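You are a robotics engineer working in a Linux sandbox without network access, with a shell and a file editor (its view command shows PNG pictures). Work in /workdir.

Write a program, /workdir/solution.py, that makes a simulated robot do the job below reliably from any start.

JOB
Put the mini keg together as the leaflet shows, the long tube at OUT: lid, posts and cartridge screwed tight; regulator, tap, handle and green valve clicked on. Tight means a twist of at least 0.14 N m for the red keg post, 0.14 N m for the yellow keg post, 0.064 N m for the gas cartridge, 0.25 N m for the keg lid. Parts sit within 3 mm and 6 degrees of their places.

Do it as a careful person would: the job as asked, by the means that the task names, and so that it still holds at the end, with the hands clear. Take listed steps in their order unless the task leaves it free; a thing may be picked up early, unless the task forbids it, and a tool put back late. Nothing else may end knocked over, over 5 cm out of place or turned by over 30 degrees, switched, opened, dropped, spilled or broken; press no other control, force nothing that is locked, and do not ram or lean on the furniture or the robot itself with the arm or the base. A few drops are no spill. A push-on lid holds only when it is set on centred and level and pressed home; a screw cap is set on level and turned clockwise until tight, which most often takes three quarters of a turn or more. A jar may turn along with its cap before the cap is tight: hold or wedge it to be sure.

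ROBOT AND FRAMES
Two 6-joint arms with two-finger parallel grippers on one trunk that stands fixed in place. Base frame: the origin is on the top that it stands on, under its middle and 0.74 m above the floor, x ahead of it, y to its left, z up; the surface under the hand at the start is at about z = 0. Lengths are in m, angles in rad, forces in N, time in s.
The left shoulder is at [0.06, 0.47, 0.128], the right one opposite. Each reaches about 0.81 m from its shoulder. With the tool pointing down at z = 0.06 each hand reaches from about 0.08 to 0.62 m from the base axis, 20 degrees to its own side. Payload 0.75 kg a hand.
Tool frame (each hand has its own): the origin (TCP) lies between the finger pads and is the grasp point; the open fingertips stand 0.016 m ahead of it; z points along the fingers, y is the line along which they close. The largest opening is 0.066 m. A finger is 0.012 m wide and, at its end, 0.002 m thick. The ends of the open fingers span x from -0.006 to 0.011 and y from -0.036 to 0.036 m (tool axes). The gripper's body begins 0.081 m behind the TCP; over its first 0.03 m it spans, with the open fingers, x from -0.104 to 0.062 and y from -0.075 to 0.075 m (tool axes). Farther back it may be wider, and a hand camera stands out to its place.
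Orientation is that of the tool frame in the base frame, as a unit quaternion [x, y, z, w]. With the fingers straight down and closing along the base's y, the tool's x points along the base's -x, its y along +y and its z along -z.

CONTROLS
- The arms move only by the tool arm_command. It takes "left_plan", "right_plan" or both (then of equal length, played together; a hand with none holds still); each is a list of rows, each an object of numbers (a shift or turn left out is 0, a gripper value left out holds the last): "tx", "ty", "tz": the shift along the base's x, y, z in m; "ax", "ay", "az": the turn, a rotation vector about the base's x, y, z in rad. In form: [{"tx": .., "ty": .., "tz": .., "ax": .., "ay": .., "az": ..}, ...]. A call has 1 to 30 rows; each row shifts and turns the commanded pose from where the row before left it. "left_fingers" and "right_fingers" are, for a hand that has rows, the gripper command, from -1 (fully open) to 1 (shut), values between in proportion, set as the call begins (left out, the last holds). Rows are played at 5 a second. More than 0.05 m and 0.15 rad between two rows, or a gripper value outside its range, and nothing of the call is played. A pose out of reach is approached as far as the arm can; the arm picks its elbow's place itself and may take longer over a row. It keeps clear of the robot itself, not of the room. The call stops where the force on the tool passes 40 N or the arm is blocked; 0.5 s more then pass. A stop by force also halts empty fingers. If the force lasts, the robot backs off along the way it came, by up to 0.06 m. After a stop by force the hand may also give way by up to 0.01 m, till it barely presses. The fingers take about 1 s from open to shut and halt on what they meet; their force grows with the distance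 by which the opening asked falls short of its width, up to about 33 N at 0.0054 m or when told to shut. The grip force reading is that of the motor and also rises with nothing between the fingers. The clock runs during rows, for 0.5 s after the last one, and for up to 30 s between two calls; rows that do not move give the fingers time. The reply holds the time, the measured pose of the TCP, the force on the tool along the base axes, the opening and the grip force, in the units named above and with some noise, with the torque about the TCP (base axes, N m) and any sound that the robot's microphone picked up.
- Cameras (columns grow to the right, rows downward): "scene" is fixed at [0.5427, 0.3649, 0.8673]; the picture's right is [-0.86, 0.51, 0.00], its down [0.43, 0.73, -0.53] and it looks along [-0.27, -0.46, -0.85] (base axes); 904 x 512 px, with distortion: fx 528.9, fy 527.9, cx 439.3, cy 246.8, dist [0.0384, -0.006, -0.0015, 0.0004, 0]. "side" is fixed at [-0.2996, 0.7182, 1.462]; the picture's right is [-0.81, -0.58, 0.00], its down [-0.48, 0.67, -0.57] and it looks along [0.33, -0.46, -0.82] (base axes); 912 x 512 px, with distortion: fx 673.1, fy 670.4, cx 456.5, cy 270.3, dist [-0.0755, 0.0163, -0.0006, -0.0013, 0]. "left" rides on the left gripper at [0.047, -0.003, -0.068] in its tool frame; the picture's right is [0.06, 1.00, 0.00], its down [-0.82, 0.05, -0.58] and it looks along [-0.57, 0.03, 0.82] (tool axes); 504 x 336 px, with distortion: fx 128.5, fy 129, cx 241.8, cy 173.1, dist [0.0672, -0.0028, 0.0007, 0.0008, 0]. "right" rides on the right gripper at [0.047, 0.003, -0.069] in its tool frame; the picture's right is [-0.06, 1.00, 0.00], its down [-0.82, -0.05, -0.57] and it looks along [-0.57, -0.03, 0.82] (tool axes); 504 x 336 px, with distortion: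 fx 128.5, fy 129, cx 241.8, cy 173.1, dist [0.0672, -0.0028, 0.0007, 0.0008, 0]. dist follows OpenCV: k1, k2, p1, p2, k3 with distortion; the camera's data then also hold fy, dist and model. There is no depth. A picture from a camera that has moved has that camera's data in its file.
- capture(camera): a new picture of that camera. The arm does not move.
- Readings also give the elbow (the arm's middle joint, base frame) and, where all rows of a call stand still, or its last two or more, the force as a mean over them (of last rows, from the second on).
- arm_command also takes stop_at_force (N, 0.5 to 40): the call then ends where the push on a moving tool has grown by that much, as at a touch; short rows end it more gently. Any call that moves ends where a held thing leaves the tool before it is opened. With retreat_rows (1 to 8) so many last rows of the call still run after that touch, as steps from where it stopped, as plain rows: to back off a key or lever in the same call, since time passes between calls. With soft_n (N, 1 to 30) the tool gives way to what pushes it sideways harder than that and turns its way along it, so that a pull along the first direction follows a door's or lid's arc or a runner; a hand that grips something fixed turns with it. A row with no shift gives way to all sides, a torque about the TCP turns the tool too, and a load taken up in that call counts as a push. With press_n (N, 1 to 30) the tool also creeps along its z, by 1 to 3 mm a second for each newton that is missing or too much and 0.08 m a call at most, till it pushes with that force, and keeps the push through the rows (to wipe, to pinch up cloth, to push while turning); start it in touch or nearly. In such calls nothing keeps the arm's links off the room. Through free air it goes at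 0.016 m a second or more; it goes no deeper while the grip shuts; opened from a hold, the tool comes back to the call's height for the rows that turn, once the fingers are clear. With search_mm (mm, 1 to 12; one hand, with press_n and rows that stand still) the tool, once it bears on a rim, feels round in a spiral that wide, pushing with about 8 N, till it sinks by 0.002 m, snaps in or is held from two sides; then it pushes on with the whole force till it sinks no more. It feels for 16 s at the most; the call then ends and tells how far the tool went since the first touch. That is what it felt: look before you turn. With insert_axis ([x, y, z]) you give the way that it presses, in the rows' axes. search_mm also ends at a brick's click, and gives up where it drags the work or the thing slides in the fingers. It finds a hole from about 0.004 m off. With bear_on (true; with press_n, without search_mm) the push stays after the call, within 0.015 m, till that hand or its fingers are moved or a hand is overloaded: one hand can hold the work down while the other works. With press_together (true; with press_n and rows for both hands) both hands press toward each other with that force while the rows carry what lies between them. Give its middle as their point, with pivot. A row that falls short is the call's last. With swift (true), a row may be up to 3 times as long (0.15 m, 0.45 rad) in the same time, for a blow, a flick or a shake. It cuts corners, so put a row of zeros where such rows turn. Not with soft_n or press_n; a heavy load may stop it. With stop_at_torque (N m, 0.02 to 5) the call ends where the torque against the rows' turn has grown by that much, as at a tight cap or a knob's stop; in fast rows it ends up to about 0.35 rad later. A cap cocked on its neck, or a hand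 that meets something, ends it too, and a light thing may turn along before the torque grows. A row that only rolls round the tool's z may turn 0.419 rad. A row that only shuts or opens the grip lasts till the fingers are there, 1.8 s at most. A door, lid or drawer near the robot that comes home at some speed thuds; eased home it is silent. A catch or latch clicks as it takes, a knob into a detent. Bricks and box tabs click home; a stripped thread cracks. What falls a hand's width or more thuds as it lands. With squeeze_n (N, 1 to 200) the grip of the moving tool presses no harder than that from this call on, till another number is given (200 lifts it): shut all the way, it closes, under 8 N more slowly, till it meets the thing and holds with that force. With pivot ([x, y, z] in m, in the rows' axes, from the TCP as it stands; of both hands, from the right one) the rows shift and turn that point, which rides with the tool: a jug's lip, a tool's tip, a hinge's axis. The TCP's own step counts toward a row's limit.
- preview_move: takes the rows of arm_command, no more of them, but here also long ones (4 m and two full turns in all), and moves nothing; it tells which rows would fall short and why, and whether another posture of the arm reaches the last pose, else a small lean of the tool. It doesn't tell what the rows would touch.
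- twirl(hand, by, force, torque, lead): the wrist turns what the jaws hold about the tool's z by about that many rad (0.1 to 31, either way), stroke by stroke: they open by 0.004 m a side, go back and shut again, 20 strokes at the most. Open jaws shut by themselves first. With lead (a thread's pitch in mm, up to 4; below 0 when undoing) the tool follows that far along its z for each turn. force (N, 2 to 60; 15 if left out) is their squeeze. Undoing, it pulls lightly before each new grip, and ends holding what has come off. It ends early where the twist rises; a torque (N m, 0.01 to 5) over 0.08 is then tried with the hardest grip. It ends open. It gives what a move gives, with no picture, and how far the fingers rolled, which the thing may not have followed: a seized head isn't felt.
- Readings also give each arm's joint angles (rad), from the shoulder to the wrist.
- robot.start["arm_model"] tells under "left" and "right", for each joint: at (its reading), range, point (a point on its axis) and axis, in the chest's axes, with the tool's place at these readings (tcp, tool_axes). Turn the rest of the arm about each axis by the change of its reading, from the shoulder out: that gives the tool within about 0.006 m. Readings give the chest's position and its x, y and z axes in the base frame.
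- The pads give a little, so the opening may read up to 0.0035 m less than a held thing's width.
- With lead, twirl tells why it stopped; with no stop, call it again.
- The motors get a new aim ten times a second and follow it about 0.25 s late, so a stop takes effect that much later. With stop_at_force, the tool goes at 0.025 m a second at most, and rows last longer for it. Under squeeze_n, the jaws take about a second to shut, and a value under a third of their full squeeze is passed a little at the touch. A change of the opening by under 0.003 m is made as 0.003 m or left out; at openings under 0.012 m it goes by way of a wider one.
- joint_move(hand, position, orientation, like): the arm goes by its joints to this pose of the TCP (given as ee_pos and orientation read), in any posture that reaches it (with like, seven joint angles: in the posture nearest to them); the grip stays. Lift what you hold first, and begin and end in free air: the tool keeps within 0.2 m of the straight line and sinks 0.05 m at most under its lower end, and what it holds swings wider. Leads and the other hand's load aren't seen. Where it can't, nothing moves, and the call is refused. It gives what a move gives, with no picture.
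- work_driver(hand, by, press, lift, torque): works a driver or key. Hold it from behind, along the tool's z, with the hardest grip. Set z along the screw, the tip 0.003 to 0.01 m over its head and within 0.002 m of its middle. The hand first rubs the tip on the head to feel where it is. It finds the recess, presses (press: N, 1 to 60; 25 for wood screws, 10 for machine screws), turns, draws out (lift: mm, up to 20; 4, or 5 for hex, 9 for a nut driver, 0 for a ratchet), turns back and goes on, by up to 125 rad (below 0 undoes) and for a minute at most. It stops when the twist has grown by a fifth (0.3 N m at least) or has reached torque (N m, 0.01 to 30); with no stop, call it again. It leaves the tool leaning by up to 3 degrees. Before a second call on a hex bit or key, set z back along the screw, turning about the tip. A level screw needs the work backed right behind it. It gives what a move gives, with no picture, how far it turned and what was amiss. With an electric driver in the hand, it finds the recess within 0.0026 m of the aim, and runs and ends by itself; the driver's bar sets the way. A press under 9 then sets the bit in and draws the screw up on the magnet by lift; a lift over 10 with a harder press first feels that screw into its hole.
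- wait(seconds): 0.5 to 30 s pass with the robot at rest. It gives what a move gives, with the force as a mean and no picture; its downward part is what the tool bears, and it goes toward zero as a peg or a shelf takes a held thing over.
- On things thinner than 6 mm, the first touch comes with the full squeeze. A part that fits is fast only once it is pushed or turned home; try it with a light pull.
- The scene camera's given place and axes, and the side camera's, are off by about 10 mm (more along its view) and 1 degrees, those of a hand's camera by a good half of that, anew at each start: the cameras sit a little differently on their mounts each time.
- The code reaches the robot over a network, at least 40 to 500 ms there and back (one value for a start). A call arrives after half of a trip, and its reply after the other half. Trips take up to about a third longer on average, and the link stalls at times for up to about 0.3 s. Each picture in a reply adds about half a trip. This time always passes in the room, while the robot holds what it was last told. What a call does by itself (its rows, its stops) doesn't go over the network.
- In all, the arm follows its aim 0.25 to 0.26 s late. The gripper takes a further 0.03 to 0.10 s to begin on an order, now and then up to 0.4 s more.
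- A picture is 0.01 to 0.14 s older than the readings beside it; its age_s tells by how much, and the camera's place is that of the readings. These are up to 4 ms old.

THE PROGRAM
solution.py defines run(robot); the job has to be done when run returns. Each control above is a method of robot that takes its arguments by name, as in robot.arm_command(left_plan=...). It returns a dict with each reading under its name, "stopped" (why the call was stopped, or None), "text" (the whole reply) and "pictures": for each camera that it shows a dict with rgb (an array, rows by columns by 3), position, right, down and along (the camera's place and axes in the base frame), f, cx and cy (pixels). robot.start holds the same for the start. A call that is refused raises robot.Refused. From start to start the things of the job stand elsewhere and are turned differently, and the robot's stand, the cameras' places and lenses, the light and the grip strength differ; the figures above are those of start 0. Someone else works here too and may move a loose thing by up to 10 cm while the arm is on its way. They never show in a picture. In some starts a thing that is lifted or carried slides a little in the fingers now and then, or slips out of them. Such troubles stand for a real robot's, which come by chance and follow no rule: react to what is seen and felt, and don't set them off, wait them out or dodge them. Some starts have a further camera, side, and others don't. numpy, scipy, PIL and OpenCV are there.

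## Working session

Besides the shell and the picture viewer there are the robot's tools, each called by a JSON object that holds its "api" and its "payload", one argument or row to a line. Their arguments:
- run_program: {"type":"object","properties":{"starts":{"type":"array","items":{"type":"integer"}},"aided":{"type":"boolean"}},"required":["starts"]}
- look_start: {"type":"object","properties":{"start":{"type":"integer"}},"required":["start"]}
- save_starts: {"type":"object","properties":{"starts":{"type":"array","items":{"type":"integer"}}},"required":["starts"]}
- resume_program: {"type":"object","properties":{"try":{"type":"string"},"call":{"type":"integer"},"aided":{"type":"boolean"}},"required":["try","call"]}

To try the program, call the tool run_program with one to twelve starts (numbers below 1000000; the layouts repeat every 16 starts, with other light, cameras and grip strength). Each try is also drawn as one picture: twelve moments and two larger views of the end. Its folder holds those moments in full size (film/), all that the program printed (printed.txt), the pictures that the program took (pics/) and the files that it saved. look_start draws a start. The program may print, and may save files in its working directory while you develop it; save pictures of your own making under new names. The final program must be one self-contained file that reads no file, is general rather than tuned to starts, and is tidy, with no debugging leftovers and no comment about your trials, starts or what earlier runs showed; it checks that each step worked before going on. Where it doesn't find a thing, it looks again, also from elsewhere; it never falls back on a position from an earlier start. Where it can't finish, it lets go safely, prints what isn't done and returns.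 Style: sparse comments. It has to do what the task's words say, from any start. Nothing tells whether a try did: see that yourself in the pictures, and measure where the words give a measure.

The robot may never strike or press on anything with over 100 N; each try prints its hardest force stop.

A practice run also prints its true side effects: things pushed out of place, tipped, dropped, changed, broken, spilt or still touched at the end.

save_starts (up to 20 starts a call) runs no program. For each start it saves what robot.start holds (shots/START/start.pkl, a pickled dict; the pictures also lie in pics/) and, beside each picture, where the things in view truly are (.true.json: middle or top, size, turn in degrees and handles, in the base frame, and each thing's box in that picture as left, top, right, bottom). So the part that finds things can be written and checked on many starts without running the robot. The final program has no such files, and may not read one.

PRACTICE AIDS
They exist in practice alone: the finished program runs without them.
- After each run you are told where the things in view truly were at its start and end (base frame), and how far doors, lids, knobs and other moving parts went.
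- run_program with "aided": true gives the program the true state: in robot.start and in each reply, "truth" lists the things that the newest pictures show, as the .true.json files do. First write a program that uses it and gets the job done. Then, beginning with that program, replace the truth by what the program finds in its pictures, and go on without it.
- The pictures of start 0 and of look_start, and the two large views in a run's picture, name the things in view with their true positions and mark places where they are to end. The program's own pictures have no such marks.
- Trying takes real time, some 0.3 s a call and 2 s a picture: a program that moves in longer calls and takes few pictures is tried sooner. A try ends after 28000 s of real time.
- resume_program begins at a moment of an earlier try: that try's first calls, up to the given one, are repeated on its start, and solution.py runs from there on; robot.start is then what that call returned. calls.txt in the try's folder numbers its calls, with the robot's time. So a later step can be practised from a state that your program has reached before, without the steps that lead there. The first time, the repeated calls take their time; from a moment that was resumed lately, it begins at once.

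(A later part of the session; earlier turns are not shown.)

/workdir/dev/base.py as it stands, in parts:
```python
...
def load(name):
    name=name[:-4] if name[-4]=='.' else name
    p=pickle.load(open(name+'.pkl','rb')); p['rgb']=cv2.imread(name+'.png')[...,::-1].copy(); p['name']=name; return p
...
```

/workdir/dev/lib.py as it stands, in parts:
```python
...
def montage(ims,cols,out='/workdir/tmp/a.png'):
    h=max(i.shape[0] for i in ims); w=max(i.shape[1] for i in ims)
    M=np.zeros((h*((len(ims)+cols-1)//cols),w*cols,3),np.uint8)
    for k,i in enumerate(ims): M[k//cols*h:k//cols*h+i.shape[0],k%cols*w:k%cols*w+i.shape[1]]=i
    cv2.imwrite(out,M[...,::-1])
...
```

```bash
cd /workdir; cat src/50_find.py src/55_parts.py src/60_survey.py
```

```text
# ---------------------------------------------------------------- finding things

WORK_LOW, WORK_HIGH = np.array([0.04, -0.58]), np.array([0.63, 0.335])
GAZE = unit(np.array([-0.27, 0., 1.]))


def peaks(score, count, apart):
    """Indices of the highest places of a map that lie apart by so many cells."""
    score, found = score.copy(), []
    for _ in range(count):
        i, j = np.unravel_index(score.argmax(), score.shape)
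        found.append((i, j))
        score[max(i - apart, 0):i + apart + 1, max(j - apart, 0):j + apart + 1] = -np.inf
    return found


def disc_mean(image, inner, outer):
    r = norm(grid(span(outer, 1), span(outer, 1))).reshape(2 * round(outer) + 1, -1)
    kernel = ((r >= inner) & (r <= outer)).astype(np.float32)
    return cv2.filter2D(image.astype(np.float32), -1, kernel / kernel.sum())


def edges_of(kind, blockers=()):
    return lambda picture, T: edge_points(picture, kind.bodies, T, blockers)


def fit_keg(picture, T, reaches):
    return Fit([picture], edges_of(KEG), T, KEG.middle, np.repeat([0.01, 0.06], 3), reaches, slack=(0, 0))


def spot_keg(picture):
    """The keg in a picture whose camera may be some degrees off: by its deck, neck and labels."""
    xs, ys = np.arange(0.05, 0.65, 0.003), np.arange(-0.5, 0.35, 0.003)
    cells = np.c_[grid(xs, ys), np.full(len(xs) * len(ys), DECK * MM)].reshape(len(xs), -1, 3)
    uv = picture.project(cells)
    light, red, yellow = np.moveaxis(sample(picture.tint(), uv), -1, 0)
    grey = ramp(red + yellow, -0.2, -0.4) * ramp(light, -0.8, -0.3) * picture.shows(uv)
    hole = np.clip(disc_mean(light, 9, 14) - disc_mean(light, 0, 3.5), 0, 1.2)
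    score = disc_mean(grey, 9, 24) - disc_mean(grey, 32, 38) + hole * picture.shows(uv) * 0.6
    yaws, scales = grid(np.arange(72) * 5 * DEG, np.arange(0.85, 1.2, 0.05)).T
    marks = np.vstack([(ring(4, 5) + LABEL * [side, 1, 0]) for side in (-1, 1)]
                      + [ring(1.5, 5) + [side * PORT_X, 0, 0] for side in (-1, 1)]) * MM
    fits = []
    for cell in peaks(score, 3, 12):
        spots = cells[cell] + carry(spin(yaws), marks) * scales[:, None, None]
        seen = sample(picture.tint(), picture.project(spots)).reshape(-1, 4, 5, 3).mean(2)
        match = (np.minimum(seen[:, 0, 1], 0.3) * 3 + np.minimum(seen[:, 1, 2] - seen[:, 1, 1], 0.3)
                 - seen[:, 2:, 0].mean(1) * 0.5)
        k = match.argmax()
        for scale, yaw in grid(scales[k] * np.array([0.94, 1, 1.06]), yaws[k] + np.array([-3, 3]) * DEG):
            deck = picture.eye + (cells[cell] - picture.eye) / scale
            fits.append(fit_keg(picture, frame(turn(Z, yaw), deck - KEG.middle), (8, 6, 4, 3, 2)))
    best = max(fits, key=lambda fit: fit.score)
    return max([fit_keg(picture, best.pose, (reach, 3, 2, 1.5)) for reach in (3, 6, 9)],
               key=lambda fit: fit.score)


def calibrate(arms, sights, keg):
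    """Fits the arms' errors and the keg's place to (picture, fit) pairs of the keg."""
    doubt = np.r_[0.012, 0.02, 0.02, 0.05, 0.04, 0.07, 0.002, 0.002, [1.5 * MM] * 3,
                  [0.25 * MM] * 3, [0.003] * 3]
    doubt = np.r_[0.1, 0.1, 1., np.tile(doubt, len(arms))]
    seen = np.array([inverse(picture.pose) @ fit.alone for picture, fit in sights])
    angles = np.array([picture.q for picture, _ in sights])
    owner = np.array([arms.index(picture.arm) for picture, _ in sights])
    slack = np.diag(np.repeat([0.3 * MM, 0.003], 3) ** 2)
    roots = np.array([np.linalg.cholesky(np.linalg.inv(np.linalg.inv(fit.H + np.eye(6)) + slack)).T
                      for _, fit in sights])
    start = keg.pose

    def placed(x):
        return shift(x[0], x[1]) @ start @ spin(x[2])

    def misses(x):
        T, out = placed(x), np.zeros((len(sights), 6))
        for k, arm in enumerate(arms):
            errors, own = x[3 + 17 * k:20 + 17 * k], np.flatnonzero(owner == k)
            for i, S in zip(own, arm.tool(angles[own], errors) @ arm.mount(errors) @ seen[own]):
                out[i] = roots[i] @ difference(T, S, carry(T, KEG.middle))
        return out

    x = np.concatenate([np.zeros(3)] + [arm.errors for arm in arms])
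    for _ in range(8):
        miss = misses(x)
        weight = np.repeat(1 / np.sqrt(1 + (miss ** 2).sum(1) / 25), 6)
        J = np.stack([(misses(x + 1e-4 * d) - miss).ravel() / 1e-4 for d in np.diag(doubt)], 1)
        x = x - doubt * np.linalg.solve(J.T @ (J * weight[:, None]) + np.eye(len(x)),
                                        J.T @ (weight * miss.ravel()) + x / doubt)
    for k, arm in enumerate(arms):
        arm.errors = x[3 + 17 * k:20 + 17 * k]
    keg.pose = placed(x)
    return norm(misses(x))


def viewpoints(arm, point, distances, tilts, room=0.03, headings=18):
    """Joint angles and camera places from which the hand's camera looks at a point."""
    heading, tilt, distance = grid(np.arange(headings) * 2 * np.pi / headings, np.array(tilts) * DEG, distances).T
    T = tool_frame(np.zeros(3), heading, tilt)
    eyes = point - T[:, :3, :3] @ GAZE * distance[:, None]
    T[:, :3, 3] = eyes - T[:, :3, :3] @ arm.mount()[:3, 3]
    q = arm.solve(T)
    keep = arm.reaches(q, 0.05)
    q, eyes = q[keep], eyes[keep]
    keep = arm.room(q) > room if len(q) else []
    return q[keep], eyes[keep]
# ---------------------------------------------------------------- telling the parts apart

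CELL = 0.0025
VIEW_SLACK = (0.4 * MM, 0.003)


def likeness(colour, tint):
    """How well tints fit a material, from 0 to 1. A mirror shows the wood, but darker."""
    light, red, yellow = np.moveaxis(tint, -1, 0)
    warm, hue = red + yellow, red - 0.6 * yellow
    limits = {
        'steel': [(warm, -0.12, -0.35), (np.abs(hue), 0.25, 0.12), (light, -1.1, -0.6)],
        'black': [(light, -0.3, -0.8), (warm, 0.05, -0.2)],
        'mirror': [(light, 0, -0.3), (np.abs(hue), 0.15, 0.08)],
        'green': [(hue, -0.15, -0.4), (red, -0.15, -0.35)],
        'yellow': [(hue, -0.08, -0.25), (red, -0.45, -0.3)],
        'gold': [(hue, -0.03, -0.15), (red, -0.4, -0.25)],
        'red': [(hue, 0.25, 0.45)],
        'orange': [(red, 0.08, 0.22), (hue, 0.02, 0.08), (hue, 0.55, 0.4)],
        'brown': [(hue, 0.03, 0.08), (hue, 0.35, 0.25), (light, 0.1, -0.2)]}
    return np.prod([ramp(*limit) for limit in limits[colour]], axis=0)


def blockers_of(things):
    return [(thing.kind.bodies, thing.pose) for thing in things if thing.kind.bodies]


def best_views(pictures, point, blockers, count):
    """The nearest pictures that show a point and its surroundings."""
    around = point + ring(0.012, 5)
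    showing = [p for p in pictures if p.shows(p.project(around)).sum() > 3]
    showing.sort(key=lambda p: norm(p.eye - point))
    return list(itertools.islice((p for p in showing if hidden(p.eye, around, blockers).sum() < 2), count))


class Ground:
    """A patch of a level surface, and the pictures' views of it past the keg."""

    def __init__(self, pictures, low, high, level=0., keg=None):
        self.xs, self.ys = (np.arange(a, b, CELL) for a, b in zip(low, high))
        self.pictures, self.level, self.masks = pictures, level, []
        for picture in pictures:
            mask = picture.free.copy()
            if keg:
                uv = picture.project(carry(keg.pose, KEG.bodies[0].corners(24)))
                cv2.fillConvexPoly(mask, cv2.convexHull(uv.round().astype(np.int32)), 0)
            self.masks.append(cv2.erode(mask, np.ones((3, 3), np.uint8), borderValue=0))

    def chart(self, height, measure):
        """The mean over the pictures of a measure of tint, at a height above each cell."""
        cells = grid(self.xs, self.ys, [self.level + height]).reshape(len(self.xs), -1, 3)
        total = weights = 0.
        for picture, mask in zip(self.pictures, self.masks):
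            uv = picture.project(cells.astype(np.float32))
            weight = sample(mask, uv, cv2.INTER_NEAREST) / (norm(cells - picture.eye) / 0.3) ** 3
            total, weights = total + weight * measure(sample(picture.tint(), uv)), weights + weight
        return total / (weights + 0.15)

    def places(self, score, count, apart):
        return [np.array([self.xs[i], self.ys[j], self.level])
                for i, j in peaks(score, count, int(apart / CELL)) if score[i, j] > 0.08]


def colour_score(kind, poses, pictures, blockers):
    """For a stack of poses: how well the part's colours show on it, and not around it."""
    sums = np.zeros((4, len(poses)))
    for picture in pictures:
        for colour, points, normals in kind.coats:
            P, N = carry(poses, points), normals @ np.swapaxes(poses[:, :3, :3], 1, 2)
            facing = (unit(picture.eye - P) * N).sum(-1) / (4 if colour == 'mirror' else 1)
            seen = ~hidden(picture.eye, P[len(P) // 2], blockers) / norm(picture.eye - P)
            ray = unit(P - picture.eye)
            side = N - ray * (N * ray).sum(-1, keepdims=True)
            for k, (where, weight) in enumerate(((P, np.maximum(facing, 0)),
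                                                 (P + unit(side) * 0.005, (norm(side) > 0.9) * (colour != 'mirror')))):
                uv = picture.project(where)
                weight = weight * seen * picture.shows(uv)
                sums[2 * k] += (weight * likeness(colour, sample(picture.tint(), uv))).sum(1)
                sums[2 * k + 1] += weight.sum(1)
    return sums[0] / (sums[1] + 1) - 0.6 * sums[2] / (sums[3] + 1)


def fit_resting(kind, T, pictures, blockers, reaches=(3, 2, 1.5), loose=1.):
    upright = abs(T[2, 2]) > 0.95
    tilt = 0.004 if upright else 0.05 * loose
    doubt = np.array([0.006, 0.006, 0.002 * loose, tilt, tilt, 0.2])
    return Fit(pictures, edges_of(kind, blockers), T, kind.middle, doubt, reaches, slack=VIEW_SLACK)


class Guess(Thing):
    """A part's likeliest pose near a place, for one way of resting."""

    def __init__(self, kind, rest, place, pictures, blockers):
        upright = kind.round and abs(rest[2, 2]) > 0.95
        reach = 0.004 if kind.round else 0.01
        x, y, yaw = grid(span(reach, reach / 2), span(reach, reach / 2),
                         [0] if upright else np.arange(24) * 15 * DEG).T
        poses = frame(p=place) @ shift(x, y) @ spin(yaw) @ rest
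        views = best_views(pictures, carry(poses[len(poses) // 2], kind.middle), blockers, 4)
        self.kind, self.pose, self.score = kind, poses[0], 0.
        if not views:
            return
        colours = colour_score(kind, poses, views[:3], blockers)
        starts = [colours.argmax(), (colours - (np.cos(yaw - yaw[colours.argmax()]) > 0)).argmax()]
        for k in starts[:1 if upright else 2] if colours.max() > 0.15 else ():
            fit = fit_resting(kind, poses[k], views, blockers)
            colour = colour_score(kind, fit.pose[None], views, blockers)[0]
            score = np.sqrt(max(colour, 0) * fit.score) * (1 - 0.25 / len(views) ** 2)
            if score > self.score:
                self.pose, self.score, self.detail = fit.pose, score, (colour, fit.score)


def guesses_for(kind, ground, blockers, count=3):
    colour, points, _ = max((c for c in kind.coats if c[0] != 'mirror'), key=lambda c: len(c[1]))
    found, charts = [], {}
    for rest in kind.rests:
        P = carry(rest, points)
        height = round(np.percentile(P[:, 2], 75) / 0.004) * 0.004
        if height not in charts:
            charts[height] = ground.chart(height, lambda tint: likeness(colour, tint))
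        r = norm(P[:, :2] - P[:, :2].mean(0)) / CELL
        inner, outer = (r.min(), r.max()) if kind is GASKET else (0, np.percentile(r, 70))
        score = disc_mean(charts[height], inner, outer) - disc_mean(charts[height], r.max() + 1, r.max() + 4)
        found += [Guess(kind, rest, place, ground.pictures, blockers)
                  for place in ground.places(score, count + 3 * (colour == 'steel'), 0.015)]
    return found


def overlap(a, b):
    """Whether two things would lie in each other."""
    core = carry(a.pose, np.linspace(0.15, 0.85, 5)[:, None] * 2 * a.kind.middle)
    return GASKET not in (a.kind, b.kind) and b.distance(core).min() < 2 * MM


def find_parts(kinds, ground, known, least=0.3):
    """The best fitting parts, as many of each kind as kinds holds, each in a place of its own."""
    wanted, found, blockers = list(kinds), [], blockers_of(known)
    guesses = sum((guesses_for(kind, ground, blockers) for kind in dict.fromkeys(kinds)), [])
    ground.guesses = guesses
    for guess in sorted(guesses, key=lambda guess: -guess.score):
        others = found + [thing for thing in known if not hasattr(thing.kind, 'holes')]
        if guess.score > least and guess.kind in wanted and not any(
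                overlap(guess, other) or other in found and overlap(other, guess) for other in others):
            wanted.remove(guess.kind)
            found.append(guess)
    return found


def edge_score(kind, poses, pictures):
    total, count = 0., 5.
    for picture in pictures:
        eye = carry(inverse(poses[0]), picture.eye)
        P, t = kind.bodies[0].outline(eye, max(norm(kind.solids[0].half) / 8, 0.006))
        uv, normal = edge_normals(picture, carry(poses, P), t @ np.swapaxes(poses[:, :3, :3], 1, 2))
        seen = picture.shows(uv)
        strength = np.max([picture.slope(uv + k * normal, normal) for k in (-1.5, 0, 1.5)], axis=0)
        total, count = total + (np.minimum(strength, 0.25) * seen).sum(1), count + seen.sum(1)
    return total / count


def fit_flat(kind, T, pictures, blockers, reaches=(4, 3, 2)):
    doubt = np.array([0.01, 0.01, 0.002, 0.002, 0.002, 0.1])
    return Fit(pictures, edges_of(kind, blockers), T, kind.middle, doubt, reaches, slack=VIEW_SLACK)


def find_block(kind, ground, known, parts):
    """A block, by the edges of its top round a dark hole or a standing part."""
    light = ground.chart(kind.middle[2], lambda tint: np.clip(tint[..., 0], -1, 0.4))
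    dark = disc_mean(light, 5, 7) - disc_mean(light, 0, 1) - 2 * np.abs(disc_mean(light, 5, 7) - 0.25)
    places = ground.places(dark + 0.5, 8, 0.02) + [p.pose[:3, 3] * [1, 1, 0] for p in parts if p.pose[2, 2] > 0.95]
    blockers, tried = blockers_of(known), []
    for place in places:
        views = best_views(ground.pictures, place + kind.middle, blockers, 4)
        turns = frame(p=place) @ spin(np.arange(120) * 3 * DEG)
        poses = np.vstack([turns @ shift(-hole[0, 3]) for hole in kind.holes[:2]])
        if views and not any(thing.distance(place + UP * 0.005) < 0 for thing in known):
            scores = edge_score(kind, poses, views)
            tried.append((scores.max(), poses[scores.argmax()], views))
    fits = [fit_flat(kind, T, views, blockers) for _, T, views in sorted(tried, key=lambda t: -t[0])[:3]]
    best = max(fits, key=lambda fit: fit.score, default=None)
    if best:
        thing = Thing(kind, best.pose)
        thing.score = best.score
        return thing


def find_leaflet(pictures, keg):
    x, y, yaw = grid(np.arange(0.38, 0.64, 0.008), np.arange(-0.26, 0.1, 0.012), span(12, 4) * DEG).T
    poses = shift(x, y) @ spin(yaw)
    face = np.vstack([grid([0], span(200, 50), [12]), grid([0], [-198, 198], [60, 120])]) * MM
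    beside = np.vstack([grid([-12], span(200, 50), [0]), grid([-5], [-235, 235], [0, 10])]) * MM
    score = 0.
    for picture in pictures:
        for points, sign in ((carry(LEAN, face), 1), (beside, -1)):
            uv = picture.project(carry(poses, points))
            white = likeness('steel', sample(picture.tint(), uv))
            score = score + sign * ((white - 0.5) * picture.shows(uv)).sum(1)
    T = poses[score.argmax()]
    return fit_flat(LEAFLET, T, pictures, blockers_of([keg]), (8, 5, 3, 2))
# ---------------------------------------------------------------- getting to know the scene

def home_angles(arm):
    return np.array([arm.facing * 0.25, -0.45, 1.75, 0., 1.55, 0.])


def park(arm):
    if effort(arm.q, home_angles(arm)) > 0.3:
        arm.travel(home_angles(arm), rest=0)


def learn_mount(arm):
    for attempt in range(4):
        picture = arm.look()
        picture.free[:] = 1
        mount, score = find_mount(picture, arm.told_mount, arm.opening)
        if score > 0.7:
            arm.seen_mount = mount
            return
        arm.travel(home_angles(arm) + [0.3 * attempt * arm.facing, 0.2, -0.1, 0, 0, 0], rest=2)
    raise Trouble(f'the {arm.side} camera does not show its fingers')


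def first_sight(arm, guesses):
    for x, y in guesses:
        q, _ = viewpoints(arm, np.array([x, y, DECK * MM]), (0.19, 0.22), range(-60, 31, 15))
        if len(q):
            arm.travel(q[np.argmin(effort(q, arm.q) + 4 * np.abs(q[:, 4] - 1.3))], rest=2)
            picture = arm.look()
            fit = spot_keg(picture)
            if fit.score > 0.35 and fit.count > 150:
                return picture, fit
    raise Trouble('the keg was not found')


def learn_arm(world, arm, sights, keg, count=10):
    """Looks at the keg from postures that lie far apart and fits the arm's errors to that."""
    arms = world.arms[:world.arms.index(arm) + 1]
    own = [sights[-1][0].q]
    calibrate(arms, sights, keg)
    for k in range(count):
        q, _ = viewpoints(arm, keg.middle, (0.14, 0.17, 0.21), range(-75, 46, 15))
        novelty = effort(q[:, None], np.array(own)).min(1)
        arm.travel(q[np.argmax(np.minimum(novelty, 0.8 + 0.5 * k) - 0.25 * effort(q, arm.q))], rest=2)
        picture = arm.look()
        own.append(picture.q)
        fits = [fit_keg(picture, keg.pose, r) for r in ((8, 6, 4, 3, 2, 1.5), (4, 3, 2, 1.5))]
        fit = max(fits + [spot_keg(picture)] if k < 4 else fits, key=lambda fit: fit.score)
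        if fit.score > 0.3:
            sights.append((picture, fit))
            calibrate(arms, sights, keg)
    for k, (picture, _) in enumerate(sights):
        picture.arm.place_camera(picture)
        sights[k] = picture, fit_keg(picture, keg.pose, (3, 2, 1.5))
    return calibrate(arms, sights, keg)


def flat_pose(T):
    return frame(turn(Z, np.arctan2(T[1, 0], T[0, 0])), T[:3, 3] * [1, 1, 0])


def get_ready(world):
    unknown = obstacle('unseen', box((0, -700, 0), (700, 700, 140)), box((480, -700, 0), (700, 700, 300)))
    world.things.append(unknown)
    for arm in world.arms:
        learn_mount(arm)
    park(world.arms[1])
    sights, keg = [], None
    for arm in world.arms:
        guesses = [keg.middle[:2]] * 2 if keg else [(0.3, -0.1), (0.3, -0.3), (0.3, 0.05)]
        sights.append(first_sight(arm, guesses))
        if keg is None:
            keg = Thing(KEG, flat_pose(sights[0][1].pose))
            world.things.append(keg)
        miss = learn_arm(world, arm, sights, keg)
        print(arm.side, 'calib', np.median(miss).round(1), miss.max().round(1), len(miss), min(round(f.score, 2) for _, f in sights))
        park(arm)
    return keg, sights, unknown


def survey(world, keg, arms, low, high, most, enough=2.2, distances=(0.26, 0.3), room=0.03):
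    """Pictures of a patch of the table, taken till every spot was seen well from several places."""
    spots = grid(np.arange(low[0], high[0], 0.025), np.arange(low[1], high[1], 0.025), [0.01])
    spots = spots[np.min([t.distance(spots) for t in world.things if t.kind.name != 'unseen'], axis=0) > 0.01]
    targets = grid(*(np.linspace(a, b, int((b - a) / 0.11) + 3)[1:-1] for a, b in zip(low, high)), [0])
    seen, pictures = np.zeros(len(spots)), []
    for arm in arms:
        lens = arm.look()
        q = np.vstack([viewpoints(arm, target, distances, (-20, 0, 20), room, headings=9)[0]
                       for target in targets])
        gains = []
        for lens.pose in arm.tool(q) @ arm.mount():
            way = spots - lens.eye
            behind = KEG_BULK.hit(carry(inverse(keg.pose), lens.eye), unit(way)) < norm(way)
            gains.append((lens.shows(lens.project(spots)) & ~behind) * (0.3 / norm(way)) ** 2
                         * ramp(-unit(way)[:, 2], 0.6, 0.85))
        gains, taken = np.array(gains).reshape(-1, len(spots)), [arm.q + 9]
        own = norm(spots - arm.shoulder) < norm(spots - world.other(arm).shoulder) + 0.1
        for _ in range(most if len(q) else 0):
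            want = np.maximum(enough - seen, 0) * (own | (arm is arms[-1]))
            fresh = ramp(effort(q[:, None], np.array(taken)).min(1), 0, 0.8)
            worth = np.minimum(gains, want) @ want * fresh
            k = np.argmax(worth / (2.5 + effort(q, arm.q)))
            if worth[k] < 6:
                break
            arm.travel(q[k], rest=2)
            pictures.append(arm.look())
            seen += gains[k]
            taken.append(q[k])
        park(arm)
    return pictures
```

```bash
cd /workdir; cat dev/lib.py; cat solution.py; cat tmp/d1.py; ls runs | head -80; du -sh runs; df -h . | tail -1
```

```text
"""loads the concatenated sources as this module's namespace, plus drawing helpers"""
import os
os.environ.setdefault('OPENBLAS_NUM_THREADS','1')
import glob, pickle, json, time, sys
for _f in sorted(glob.glob('/workdir/src/*.py')): exec(compile(open(_f).read(),_f,'exec'))
np.set_printoptions(precision=4, suppress=True, linewidth=170)
def montage(ims,cols,out='/workdir/tmp/a.png'):
    h=max(i.shape[0] for i in ims); w=max(i.shape[1] for i in ims)
    M=np.zeros((h*((len(ims)+cols-1)//cols),w*cols,3),np.uint8)
    for k,i in enumerate(ims): M[k//cols*h:k//cols*h+i.shape[0],k%cols*w:k%cols*w+i.shape[1]]=i
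    cv2.imwrite(out,M[...,::-1])
def draw(p,uvs=(),size=400,box=None,text='',gamma=1,pad=8,rgb=None):
    """box: (x0,y0,x1,y1), 'auto' (round the first point set) or None (whole)"""
    rgb=p.rgb if rgb is None else rgb
    if isinstance(box,str):
        if len(uvs[0]): lo,hi=uvs[0].min(0),uvs[0].max(0); r=(hi-lo).max()/2+pad; c=(lo+hi)/2; box=np.r_[c-r,c+r]
        else: box=None
    if box is None: box=(0,0,rgb.shape[1],rgb.shape[0])
    s=size/(box[2]-box[0]); A=np.array([[s,0,-box[0]*s],[0,s,-box[1]*s]],float)
    im=cv2.warpAffine(rgb,A,(size,int((box[3]-box[1])*s+.5)),flags=cv2.INTER_CUBIC)
    if gamma!=1: im=(255*(im/255.)**gamma).astype(np.uint8)
    for uv,col in zip(uvs,[(0,255,0),(255,0,255),(0,255,255),(0,0,255),(255,255,0)]*9):
        for u in np.reshape(uv,(-1,2)): cv2.circle(im,tuple(np.round(np.clip((u-box[:2])*s,-999,9999)*16).astype(int)),13,col,-1,cv2.LINE_AA,4)
    if text: cv2.putText(im,text,(3,13),0,.45,(0,0,0),3); cv2.putText(im,text,(3,13),0,.45,(255,255,255),1)
    return im
def oldpic(f):
    d=pickle.load(open(f[:-4]+'.pkl','rb')); d['rgb']=cv2.imread(f)[...,::-1].copy(); p=Picture(d); p.state=d['state']; p.truth=d['truth']; return p
class Tape:
    """records every reply for replay"""
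    def __init__(s,robot):
        s.robot=robot; s.start=robot.start; s.Refused=robot.Refused; s.n=0; s.f=open('tape.pkl','wb'); pickle.dump(('start',{},robot.start),s.f); s.t0=time.time()
    def __getattr__(s,name):
        if name.startswith('__'): raise AttributeError(name)
        def call(**k):
            s.n+=1
            try: r=getattr(s.robot,name)(**k)
            except s.Refused as e:
                print('REFUSED',name,e); pickle.dump((name,k,{'refused':str(e)}),s.f); raise
            lean=dict(r); lean['pictures']={c:{**p,'rgb':cv2.imencode('.png',p['rgb'])[1]} for c,p in (r.get('pictures') or {}).items()}
            pickle.dump((name,k,lean),s.f); s.f.flush(); s.last=r
            if r.get('truth'): s.truth=r['truth']
            if r.get('stopped'): print('  [stop]',s.n,name,r['stopped'])
            return r
        return call
def tape(run):
    f=open(f'{run}/tape.pkl','rb'); out=[]
    while True:
        try: out.append(pickle.load(f))
        except Exception: return out
def unpack(r):
    r=dict(r); r['pictures']={c:{**p,'rgb':cv2.imdecode(p['rgb'],1)} for c,p in r['pictures'].items()}; return r
class Replay:
    class Refused(Exception): pass
    def __init__(s,run,n=0): s.T=tape(run); s.start=s.T[0][2]; s.n=n
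    def __getattr__(s,name):
        if name.startswith('__'): raise AttributeError(name)
        def call(**k):
            s.n+=1; n,_,r=s.T[s.n]
            assert n==name,(s.n,n,name)
            if 'refused' in r: raise s.Refused(r['refused'])
            if r.get('truth'): s.truth=r['truth']
            return unpack(r)
        return call
class _P(pickle.Pickler):
    def persistent_id(s,o):
        if isinstance(o,(Tape,Replay)): return 'robot'
        if isinstance(o,Kind):
            for k,v in globals().items():
                if v is o: return k
    def reducer_override(s,o):
        if isinstance(o,Picture):
            d={k:v for k,v in o.__dict__.items() if k not in('cache','rgb','free')}
            return _pic,(cv2.imencode('.png',o.rgb)[1],cv2.imencode('.png',o.free)[1]),d
        return NotImplemented
def _pic(rgb,free):
    p=Picture.__new__(Picture); p.rgb=cv2.imdecode(rgb,1); p.free=cv2.imdecode(free,0); return p
def dump(o,name): _P(open(name,'wb')).dump(o)
def undump(name,robot=None):
    class U(pickle.Unpickler):
        def persistent_load(s,k): return robot if k=='robot' else globals()[k]
    return U(open(name,'rb')).load()
def truths(start):
    out={}
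    for f in glob.glob(f'/workdir/shots/{start%16}/pics/*.true.json'):
        for t in json.load(open(f))['things']: out[t['name'],tuple(t['centre'])]=t
    return list(out.values())
def start_no(): return int(os.getcwd().split('start')[-1].split('_')[0])

NAMES={'lid gasket':GASKET,'keg lid':LID,'relief valve':VALVE,'short dip tube':SHORT_TUBE,'long dip tube':LONG_TUBE,'poppet valve':POPPET,'red keg post':RED_POST,'yellow keg post':YELLOW_POST,'gas regulator':REGULATOR,'tap coupler':TAP,'tap handle':HANDLE,'gas cartridge':CARTRIDGE,'tube block':TUBE_BLOCK,'cartridge block':CARTRIDGE_BLOCK,'valve block':VALVE_BLOCK}
import sys; sys.path.insert(0,'/workdir/dev')
from lib import *
def run(robot):
    robot=Tape(robot); w=World(robot); t0=time.process_time()
    keg,sights,unknown=get_ready(w); t1=w.reading['clock']
    pics=survey(w,keg,w.arms,WORK_LOW,WORK_HIGH,10)
    print('keg',keg.pose[:2,3],t1,w.reading['clock'],len(pics),time.process_time()-t0,time.time()-robot.t0,robot.n)
    dump(dict(w=w,keg=keg,sights=sights,pics=pics,n=robot.n),'state.pkl')
import sys; sys.path.insert(0,'/workdir/dev')
from lib import *
for s in map(int,sys.argv[1:]):
    S=undump(f'runs/010_start{s}/state.pkl'); t0=time.time(); keg=S['keg']; pics=S['pics']
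    f=find_leaflet(pics,keg); leaf=Thing(LEAFLET,f.pose)
    G=Ground(pics,WORK_LOW,WORK_HIGH,keg=keg); known=[S['w'].things[0],keg,leaf]
    parts=find_parts(PARTS,G,known,0.1)
    bl=[]
    for k in BLOCKS: bl.append(find_block(k,G,known+bl,parts))
    print(s,'leaf',f.pose[:3,3].round(3),round(f.score,2),'t',round(time.time()-t0),'blocks',[(round(b.score,2),b.pose[:2,3].round(3).tolist()) for b in bl])
    ok=[]
    for p in parts:
        tr=[t for t in truths(s) if NAMES.get(t['name']) is p.kind]; mid=carry(p.pose,p.kind.middle+[0,-.0175*(p.kind is TAP)-.0035*(p.kind is REGULATOR),0])
        t=min(tr,key=lambda t:norm(mid-t['centre']))
        alt=max([g.score for g in G.guesses if g.kind is p.kind and min(norm(g.middle-t['centre']) for t in tr)>.03],default=0)
        tilt=angle_between(p.pose[:3,2],UP)/DEG; e=(mid-t['centre'])*1e3
        if norm(e)>9 or abs(tilt-t['tilt'])>15: print(f'    BAD {p.kind.name:12}{p.score:.2f}',np.round(p.detail,2),e.round(0),'tilt',round(tilt),t['tilt'],[(round(g.score,2),round(g.pose[2,2])) for g in G.guesses if g.kind is p.kind and norm(g.middle-t['centre'])<.02])
        else: ok.append(f'{p.kind.name[:4]} {p.score*100:.0f}/{alt*100:.0f}')
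    print('   ',len(parts),', '.join(ok))
002_start1
003_start1
004_start1
005_start1
006_start0
006_start8
007_start8
008_start0
009_start1
009_start11
009_start4
009_start7
010_start16
010_start18
010_start19
010_start21
010_start22
010_start24
010_start25
010_start26
010_start28
010_start29
010_start30
010_start31
851M	runs
/dev/vda        252G  2.4G   79G   3% /
```

```bash
cd /workdir; ls runs/005_start1/my | head -50; cat tmp/t.py; python3 tmp/t.py 2>&1 | head -60; ls shots | head -30; python3 - <<'E'
import json
d=json.load(open('/workdir/shots/0/pics/'+sorted(__import__('os').listdir('/workdir/shots/0/pics'))[-1])) if 0 else None
import glob
f=glob.glob('/workdir/shots/0/pics/*scene*.true.json')[0]
d=json.load(open(f)); print(d.keys()); 
for t in d['things'][:40]: print(t)
E
```

```text
0006_right_tap.pkl
0006_right_tap.png
0012_right_tap.pkl
0012_right_tap.png
0018_right_tap.pkl
0018_right_tap.png
0024_right_lid.pkl
0024_right_lid.png
0030_right_gasket.pkl
0030_right_gasket.png
0036_right_valve.pkl
0036_right_valve.png
0042_right_yellow.pkl
0042_right_yellow.png
0048_right_yellow.pkl
0048_right_yellow.png
0054_right_handle.pkl
0054_right_handle.png
0060_right_reg.pkl
0060_right_reg.png
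0066_right_reg.pkl
0066_right_reg.png
0069_right_leaf.pkl
0069_right_leaf.png
0071_right_leaf.pkl
0071_right_leaf.png
0073_right_leaf.pkl
0073_right_leaf.png
0081_left_short.pkl
0081_left_short.png
0087_left_poppet.pkl
0087_left_poppet.png
0093_left_cart.pkl
0093_left_cart.png
0099_left_long.pkl
0099_left_long.png
0103_left_hand.pkl
0103_left_hand.png
0105_left_hand.pkl
0105_left_hand.png
0107_left_hand.pkl
0107_left_hand.png
import json, glob, collections
T=collections.defaultdict(list)
for i in range(16):
    seen=set()
    for f in glob.glob(f'shots/{i}/pics/*.true.json'):
        for t in json.load(open(f))['things']:
            k=(t['name'],tuple(t['centre']))
            if k in seen: continue
            seen.add(k); T[t['name']].append((i,t))
for n,l in T.items():
    if 'jar' in n or 'plug' in n or 'lead' in n: continue
    print(n,l[0][1]['size'], set(k for _,t in l for k in t))
    print('  '+' | '.join(f"{i}: {t['centre'][0]:.3f} {t['centre'][1]:.3f} {t['centre'][2]:.3f} y{t['yaw']:.0f} t{t['tilt']}" for i,t in l))
print(list(T))
mini keg [0.176, 0.176, 0.126] {'size', 'box', 'yaw', 'foot_top_z', 'name', 'centre', 'tilt'}
  0: 0.326 -0.062 0.063 y-90 t0 | 1: 0.416 -0.153 0.063 y-97 t0 | 2: 0.327 -0.052 0.063 y-87 t0 | 3: 0.317 -0.113 0.063 y-94 t0 | 4: 0.275 -0.119 0.063 y-89 t0 | 5: 0.290 -0.089 0.063 y-89 t0 | 6: 0.349 -0.107 0.063 y-88 t0 | 7: 0.274 -0.083 0.063 y-166 t0 | 8: 0.298 -0.060 0.063 y-90 t0 | 9: 0.346 -0.119 0.063 y-94 t0 | 10: 0.414 -0.109 0.063 y-166 t0 | 11: 0.241 -0.024 0.063 y-88 t0 | 12: 0.298 -0.081 0.063 y-86 t0 | 13: 0.318 -0.063 0.063 y-95 t0 | 14: 0.359 -0.065 0.063 y-94 t0 | 15: 0.248 -0.072 0.063 y-92 t0
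short dip tube [0.014, 0.014, 0.036] {'size', 'box', 'yaw', 'foot_top_z', 'name', 'centre', 'tilt'}
  0: 0.519 0.190 0.018 y-118 t0 | 1: 0.435 0.191 0.018 y60 t0 | 2: 0.402 0.200 0.022 y-95 t0 | 3: 0.280 0.110 0.018 y163 t0 | 4: 0.265 0.059 0.018 y92 t0 | 5: 0.460 0.174 0.018 y94 t0 | 6: 0.303 0.155 0.018 y-27 t0 | 7: 0.278 0.226 0.018 y-1 t0 | 8: 0.382 0.252 0.018 y178 t0 | 9: 0.581 0.184 0.018 y-46 t0 | 10: 0.461 0.139 0.018 y143 t0 | 11: 0.437 0.281 0.018 y-116 t0 | 12: 0.458 0.220 0.018 y59 t0 | 13: 0.283 0.162 0.018 y46 t0 | 14: 0.385 0.188 0.018 y47 t0 | 15: 0.460 0.155 0.018 y-142 t0
long dip tube [0.014, 0.014, 0.106] {'size', 'box', 'yaw', 'foot_top_z', 'name', 'centre', 'tilt'}
  0: 0.419 0.212 0.057 y-100 t0 | 1: 0.456 0.121 0.057 y-88 t0 | 2: 0.405 0.236 0.057 y-95 t0 | 3: 0.432 0.136 0.057 y-103 t0 | 4: 0.422 0.062 0.057 y-95 t0 | 5: 0.398 0.198 0.057 y-93 t0 | 6: 0.455 0.134 0.057 y-91 t0 | 7: 0.408 0.211 0.057 y-87 t0 | 8: 0.398 0.204 0.057 y-90 t0 | 9: 0.407 0.160 0.057 y-83 t0 | 10: 0.422 0.167 0.057 y-84 t0 | 11: 0.425 0.147 0.057 y-82 t0 | 12: 0.398 0.204 0.057 y-90 t0 | 13: 0.401 0.218 0.057 y-76 t0 | 14: 0.418 0.199 0.057 y-82 t0 | 15: 0.398 0.204 0.057 y-90 t0
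poppet valve [0.01, 0.01, 0.025] {'size', 'box', 'yaw', 'foot_top_z', 'name', 'centre', 'tilt'}
  0: 0.361 0.274 0.013 y-21 t0 | 0: 0.138 0.190 0.013 y131 t0 | 1: 0.391 0.016 0.013 y36 t0 | 1: 0.236 -0.015 0.013 y-91 t0 | 2: 0.484 0.227 0.013 y-59 t0 | 2: 0.417 0.299 0.013 y-62 t0 | 3: 0.466 -0.128 0.013 y-83 t0 | 3: 0.186 -0.099 0.013 y108 t0 | 4: 0.348 0.068 0.013 y28 t0 | 4: 0.355 -0.274 0.013 y34 t0 | 5: 0.149 0.125 0.013 y27 t0 | 5: 0.471 0.050 0.013 y-68 t0 | 6: 0.223 0.139 0.013 y0 t0 | 6: 0.492 -0.205 0.013 y148 t0 | 7: 0.430 0.240 0.013 y-162 t0 | 7: 0.428 -0.240 0.013 y77 t0 | 8: 0.455 0.159 0.013 y-173 t0 | 8: 0.220 0.249 0.013 y-154 t0 | 9: 0.465 0.015 0.013 y80 t0 | 9: 0.489 0.092 0.013 y123 t0 | 10: 0.212 0.024 0.013 y-109 t0 | 10: 0.521 0.205 0.013 y97 t0 | 11: 0.221 0.209 0.013 y-86 t0 | 11: 0.205 -0.158 0.013 y-30 t0 | 12: 0.218 0.080 0.013 y-25 t0 | 12: 0.451 -0.035 0.013 y174 t0 | 13: 0.233 0.094 0.013 y-20 t0 | 13: 0.446 -0.078 0.013 y-179 t0 | 14: 0.301 0.254 0.013 y-11 t0 | 14: 0.482 -0.076 0.013 y-92 t0 | 15: 0.180 0.230 0.013 y-83 t0 | 15: 0.308 0.172 0.013 y102 t0
lid gasket [0.054, 0.054, 0.006] {'size', 'box', 'yaw', 'foot_top_z', 'name', 'centre', 'tilt'}
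  0: 0.328 -0.399 0.003 y13 t0 | 1: 0.250 -0.453 0.003 y2 t0 | 2: 0.131 -0.066 0.003 y152 t0 | 3: 0.206 -0.301 0.003 y92 t0 | 4: 0.419 -0.117 0.003 y-6 t0 | 5: 0.108 -0.062 0.003 y71 t0 | 6: 0.522 -0.428 0.003 y-64 t0 | 7: 0.109 -0.243 0.003 y162 t0 | 8: 0.111 -0.182 0.003 y105 t0 | 9: 0.187 -0.392 0.003 y-43 t0 | 10: 0.136 -0.211 0.003 y-19 t0 | 11: 0.473 -0.394 0.003 y156 t0 | 12: 0.096 -0.011 0.003 y-47 t0 | 13: 0.248 -0.366 0.003 y140 t0 | 14: 0.387 -0.244 0.003 y150 t0 | 15: 0.353 -0.227 0.003 y103 t0
keg lid [0.054, 0.054, 0.014] {'size', 'box', 'yaw', 'foot_top_z', 'name', 'centre', 'tilt'}
  0: 0.258 -0.274 0.007 y99 t0 | 1: 0.427 -0.377 0.007 y-68 t0 | 2: 0.212 -0.377 0.007 y72 t0 | 3: 0.160 -0.206 0.007 y101 t0 | 4: 0.276 -0.360 0.007 y94 t0 | 5: 0.359 -0.278 0.007 y-23 t0 | 6: 0.342 -0.308 0.007 y9 t0 | 7: 0.228 -0.303 0.007 y-94 t0 | 8: 0.403 -0.304 0.007 y-91 t0 | 9: 0.357 -0.401 0.007 y29 t0 | 10: 0.387 -0.280 0.007 y-95 t0 | 11: 0.316 -0.223 0.007 y72 t0 | 12: 0.258 -0.364 0.007 y163 t0 | 13: 0.248 -0.274 0.007 y-65 t0 | 14: 0.417 -0.410 0.007 y-178 t0 | 15: 0.164 -0.278 0.007 y-158 t0
relief valve [0.018, 0.018, 0.022] {'size', 'box', 'yaw', 'foot_top_z', 'name', 'centre', 'tilt'}
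  0: 0.459 -0.069 0.009 y28 t90 | 1: 0.236 -0.357 0.009 y27 t90 | 2: 0.165 -0.061 0.010 y6 t64 | 3: 0.457 -0.027 0.009 y93 t90 | 4: 0.471 -0.145 0.009 y-13 t90 | 5: 0.330 -0.394 0.009 y99 t90 | 6: 0.395 -0.435 0.009 y71 t90 | 7: 0.457 -0.106 0.009 y-90 t90 | 8: 0.420 -0.031 0.009 y125 t90 | 9: 0.172 -0.233 0.009 y41 t90 | 10: 0.518 0.054 0.009 y97 t90 | 11: 0.460 -0.277 0.009 y141 t90 | 12: 0.439 -0.096 0.009 y-148 t90 | 13: 0.242 -0.377 0.010 y9 t97 | 14: 0.221 -0.036 0.009 y94 t90 | 15: 0.455 -0.123 0.009 y18 t90
red keg post [0.026, 0.026, 0.033] {'size', 'box', 'yaw', 'foot_top_z', 'name', 'centre', 'tilt'}
  0: 0.312 0.104 0.013 y-96 t90 | 1: 0.332 0.032 0.013 y-79 t90 | 2: 0.314 0.124 0.013 y-9 t90 | 3: 0.226 0.022 0.013 y-103 t90 | 4: 0.287 0.012 0.017 y-78 t0 | 5: 0.308 0.065 0.013 y-126 t90 | 6: 0.363 0.064 0.013 y130 t90 | 7: 0.298 0.090 0.013 y16 t90 | 8: 0.330 0.116 0.013 y-22 t90 | 9: 0.333 0.022 0.013 y-84 t90 | 10: 0.234 -0.023 0.013 y-170 t90 | 11: 0.281 0.166 0.013 y104 t90 | 12: 0.334 0.071 0.013 y52 t90 | 13: 0.303 0.072 0.013 y150 t90 | 14: 0.297 0.070 0.013 y15 t90 | 15: 0.183 0.049 0.013 y3 t90
yellow keg post [0.026, 0.026, 0.033] {'size', 'box', 'yaw', 'foot_top_z', 'name', 'centre', 'tilt'}
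  0: 0.283 -0.195 0.013 y162 t90 | 1: 0.264 -0.262 0.013 y52 t90 | 2: 0.218 -0.297 0.013 y-42 t90 | 3: 0.226 -0.238 0.017 y-84 t0 | 4: 0.129 -0.141 0.013 y-153 t90 | 5: 0.140 -0.176 0.013 y-102 t90 | 6: 0.176 -0.190 0.013 y10 t90 | 7: 0.129 -0.066 0.013 y-179 t90 | 8: 0.175 -0.091 0.013 y109 t90 | 9: 0.128 -0.176 0.013 y-39 t90 | 10: 0.243 -0.176 0.013 y-149 t90 | 11: 0.338 -0.153 0.017 y-104 t0 | 12: 0.302 -0.293 0.013 y-144 t90 | 13: 0.115 -0.102 0.013 y20 t90 | 14: 0.197 -0.254 0.013 y-89 t90 | 15: 0.270 -0.271 0.013 y22 t90
gas regulator [0.03, 0.037, 0.047] {'size', 'box', 'yaw', 'foot_top_z', 'name', 'centre', 'tilt'}
  0: 0.173 0.004 0.014 y138 t99 | 1: 0.144 -0.169 0.014 y154 t99 | 2: 0.286 0.196 0.014 y42 t99 | 3: 0.308 0.170 0.014 y111 t99 | 4: 0.537 0.115 0.014 y-112 t99 | 5: 0.228 0.071 0.014 y-120 t99 | 6: 0.200 -0.115 0.014 y-63 t99 | 7: 0.143 0.264 0.014 y-63 t99 | 8: 0.279 0.265 0.014 y32 t99 | 9: 0.186 -0.081 0.014 y-7 t99 | 10: 0.150 -0.110 0.014 y-83 t99 | 11: 0.406 0.220 0.014 y36 t99 | 12: 0.295 0.208 0.014 y91 t99 | 13: 0.161 0.046 0.014 y111 t99 | 14: 0.166 -0.016 0.014 y-99 t99 | 15: 0.304 0.117 0.014 y133 t99
tap coupler [0.03, 0.065, 0.041] {'size', 'box', 'yaw', 'foot_top_z', 'name', 'centre', 'tilt'}
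  0: 0.175 -0.092 0.010 y-13 t98 | 1: 0.487 -0.521 0.010 y20 t98 | 2: 0.448 -0.326 0.010 y19 t98 | 3: 0.384 -0.427 0.010 y64 t98 | 4: 0.173 -0.357 0.010 y-161 t98 | 5: 0.182 -0.318 0.010 y-8 t98 | 6: 0.256 -0.387 0.010 y-140 t98 | 7: 0.301 -0.416 0.010 y-17 t98 | 8: 0.401 -0.401 0.010 y-153 t98 | 9: 0.455 -0.466 0.010 y-3 t98 | 10: 0.382 -0.420 0.010 y-51 t98 | 11: 0.108 -0.259 0.010 y141 t98 | 12: 0.363 -0.314 0.010 y-120 t98 | 13: 0.527 -0.349 0.010 y-15 t98 | 14: 0.227 -0.395 0.010 y11 t98 | 15: 0.387 -0.316 0.010 y-138 t98
tap handle [0.024, 0.024, 0.05] {'size', 'box', 'yaw', 'foot_top_z', 'name', 'centre', 'tilt'}
  0: 0.356 -0.291 0.011 y-148 t87 | 1: 0.267 -0.125 0.011 y-136 t87 | 2: 0.181 -0.199 0.011 y-108 t87 | 3: 0.307 -0.278 0.011 y-15 t87 | 4: 0.296 -0.453 0.011 y177 t87 | 5: 0.443 -0.097 0.011 y-3 t87 | 6: 0.423 -0.330 0.011 y-46 t87 | 7: 0.342 -0.303 0.011 y130 t87 | 8: 0.234 -0.264 0.011 y-38 t87 | 9: 0.496 -0.144 0.011 y-32 t87 | 10: 0.243 -0.362 0.011 y-40 t87 | 11: 0.444 -0.136 0.011 y176 t87 | 12: 0.116 -0.318 0.011 y-93 t87 | 13: 0.131 -0.243 0.011 y114 t87 | 14: 0.225 -0.163 0.011 y84 t87 | 15: 0.393 -0.037 0.011 y-9 t87
gas cartridge [0.018, 0.018, 0.064] {'size', 'box', 'yaw', 'foot_top_z', 'name', 'centre', 'tilt'}
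  0: 0.253 0.101 0.036 y-80 t0 | 1: 0.325 0.113 0.036 y-60 t0 | 2: 0.110 0.173 0.009 y35 t90 | 3: 0.130 0.068 0.009 y-84 t90 | 4: 0.128 -0.037 0.009 y179 t90 | 5: 0.153 0.051 0.036 y-123 t0 | 6: 0.152 -0.023 0.009 y-37 t90 | 7: 0.163 0.066 0.009 y168 t90 | 8: 0.132 0.214 0.009 y161 t90 | 9: 0.115 0.087 0.009 y-164 t90 | 10: 0.175 0.091 0.009 y-77 t90 | 11: 0.179 0.153 0.036 y-101 t0 | 12: 0.288 0.132 0.009 y22 t90 | 13: 0.212 0.235 0.009 y-64 t90 | 14: 0.308 0.135 0.009 y-114 t90 | 15: 0.141 0.105 0.009 y-169 t90
cartridge block [0.05, 0.05, 0.03] {'size', 'box', 'yaw', 'foot_top_z', 'name', 'centre', 'tilt'}
  0: 0.253 0.101 0.015 y-80 t0 | 2: 0.218 0.150 0.015 y-90 t0 | 5: 0.153 0.051 0.015 y-123 t0 | 7: 0.218 0.150 0.015 y-90 t0 | 8: 0.218 0.150 0.015 y-90 t0 | 15: 0.218 0.150 0.015 y-90 t0
valve block [0.044, 0.044, 0.016] {'size', 'box', 'yaw', 'foot_top_z', 'name', 'centre', 'tilt'}
  0: 0.428 -0.200 0.008 y-90 t0 | 11: 0.428 -0.200 0.008 y-90 t0
tube block [0.15, 0.06, 0.022] {'size', 'box', 'yaw', 'foot_top_z', 'name', 'centre', 'tilt'}
  2: 0.400 0.182 0.011 y-95 t0 | 5: 0.395 0.144 0.011 y-93 t0 | 7: 0.412 0.157 0.011 y-87 t0 | 8: 0.398 0.150 0.011 y-90 t0 | 11: 0.432 0.094 0.011 y-82 t0 | 15: 0.398 0.150 0.011 y-90 t0
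['mini keg', 'short dip tube', 'long dip tube', 'poppet valve', 'lid gasket', 'keg lid', 'relief valve', 'red keg post', 'yellow keg post', 'gas regulator', 'tap coupler', 'tap handle', 'gas cartridge', 'cartridge block', 'valve block', 'pear brew jar', 'berry brew jar', 'tube block', 'white plug', 'red plug']
0
1
10
11
12
13
14
15
2
3
4
5
6
7
8
9
dict_keys(['time_s', 'things'])
{'name': 'mini keg', 'centre': [0.326, -0.062, 0.063], 'size': [0.176, 0.176, 0.126], 'yaw': -90.0, 'tilt': 0, 'foot_top_z': [0.0, 0.126], 'box': [372, 204, 475, 313]}
{'name': 'short dip tube', 'centre': [0.519, 0.19, 0.018], 'size': [0.014, 0.014, 0.036], 'yaw': -118.0, 'tilt': 0, 'foot_top_z': [0.0, 0.036], 'box': [392, 440, 401, 452]}
{'name': 'long dip tube', 'centre': [0.419, 0.212, 0.057], 'size': [0.014, 0.014, 0.106], 'yaw': -100.0, 'tilt': 0, 'foot_top_z': [0.004, 0.11], 'box': [459, 404, 469, 427]}
{'name': 'poppet valve', 'centre': [0.361, 0.274, 0.013], 'size': [0.01, 0.01, 0.025], 'yaw': -21.0, 'tilt': 0, 'foot_top_z': [0.0, 0.025], 'box': [512, 437, 520, 447]}
{'name': 'poppet valve', 'centre': [0.138, 0.19, 0.013], 'size': [0.01, 0.01, 0.025], 'yaw': 131.0, 'tilt': 0, 'foot_top_z': [0.0, 0.025], 'box': [591, 323, 600, 332]}
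{'name': 'lid gasket', 'centre': [0.328, -0.399, 0.003], 'size': [0.054, 0.054, 0.006], 'yaw': 13.0, 'tilt': 0, 'foot_top_z': [0.0, 0.006], 'box': [333, 141, 359, 161]}
{'name': 'keg lid', 'centre': [0.258, -0.274, 0.007], 'size': [0.054, 0.054, 0.014], 'yaw': 99.0, 'tilt': 0, 'foot_top_z': [0.0, 0.014], 'box': [389, 163, 416, 188]}
{'name': 'relief valve', 'centre': [0.459, -0.069, 0.009], 'size': [0.018, 0.018, 0.022], 'yaw': 28.0, 'tilt': 90, 'foot_top_z': [0.0, 0.018], 'box': [353, 291, 366, 305]}
{'name': 'red keg post', 'centre': [0.312, 0.104, 0.013], 'size': [0.026, 0.026, 0.033], 'yaw': -96.0, 'tilt': 90, 'foot_top_z': [0.0, 0.026], 'box': [472, 325, 492, 348]}
{'name': 'yellow keg post', 'centre': [0.283, -0.195, 0.013], 'size': [0.026, 0.026, 0.033], 'yaw': 162.0, 'tilt': 90, 'foot_top_z': [0.0, 0.026]}
{'name': 'gas regulator', 'centre': [0.173, 0.004, 0.014], 'size': [0.03, 0.037, 0.047], 'yaw': 138.0, 'tilt': 99, 'foot_top_z': [-0.006, 0.035], 'box': [501, 241, 525, 269]}
{'name': 'tap coupler', 'centre': [0.175, -0.092, 0.01], 'size': [0.03, 0.065, 0.041], 'yaw': -13.0, 'tilt': 98, 'foot_top_z': [-0.015, 0.035], 'box': [476, 210, 504, 235]}
{'name': 'tap handle', 'centre': [0.356, -0.291, 0.011], 'size': [0.024, 0.024, 0.05], 'yaw': -148.0, 'tilt': 87, 'foot_top_z': [-0.002, 0.024], 'box': [345, 176, 366, 200]}
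{'name': 'gas cartridge', 'centre': [0.253, 0.101, 0.036], 'size': [0.018, 0.018, 0.064], 'yaw': -80.0, 'tilt': 0, 'foot_top_z': [0.004, 0.068], 'box': [505, 301, 518, 319]}
{'name': 'cartridge block', 'centre': [0.253, 0.101, 0.015], 'size': [0.05, 0.05, 0.03], 'yaw': -80.0, 'tilt': 0, 'foot_top_z': [0.0, 0.03], 'box': [488, 296, 530, 339]}
{'name': 'valve block', 'centre': [0.428, -0.2, 0.008], 'size': [0.044, 0.044, 0.016], 'yaw': -90.0, 'tilt': 0, 'foot_top_z': [0.0, 0.016], 'box': [327, 222, 358, 253]}
```

View /workdir/start0/pics/000_scene.png

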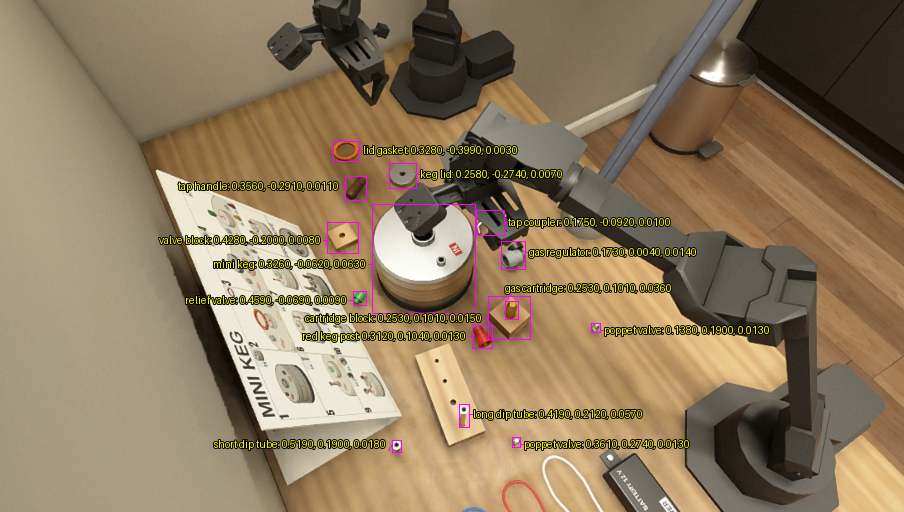

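```bash
cd /workdir; python3 - <<'E'
import sys; sys.path.insert(0,'/workdir/dev')
from lib import *
ims=[cv2.resize(cv2.imread(f)[...,::-1],None,fx=2,fy=2,interpolation=cv2.INTER_CUBIC) for f in sorted(glob.glob('runs/005_start1/my/*leaf*.png'))]
montage(ims,2)
E
```

```text
(no output)
```

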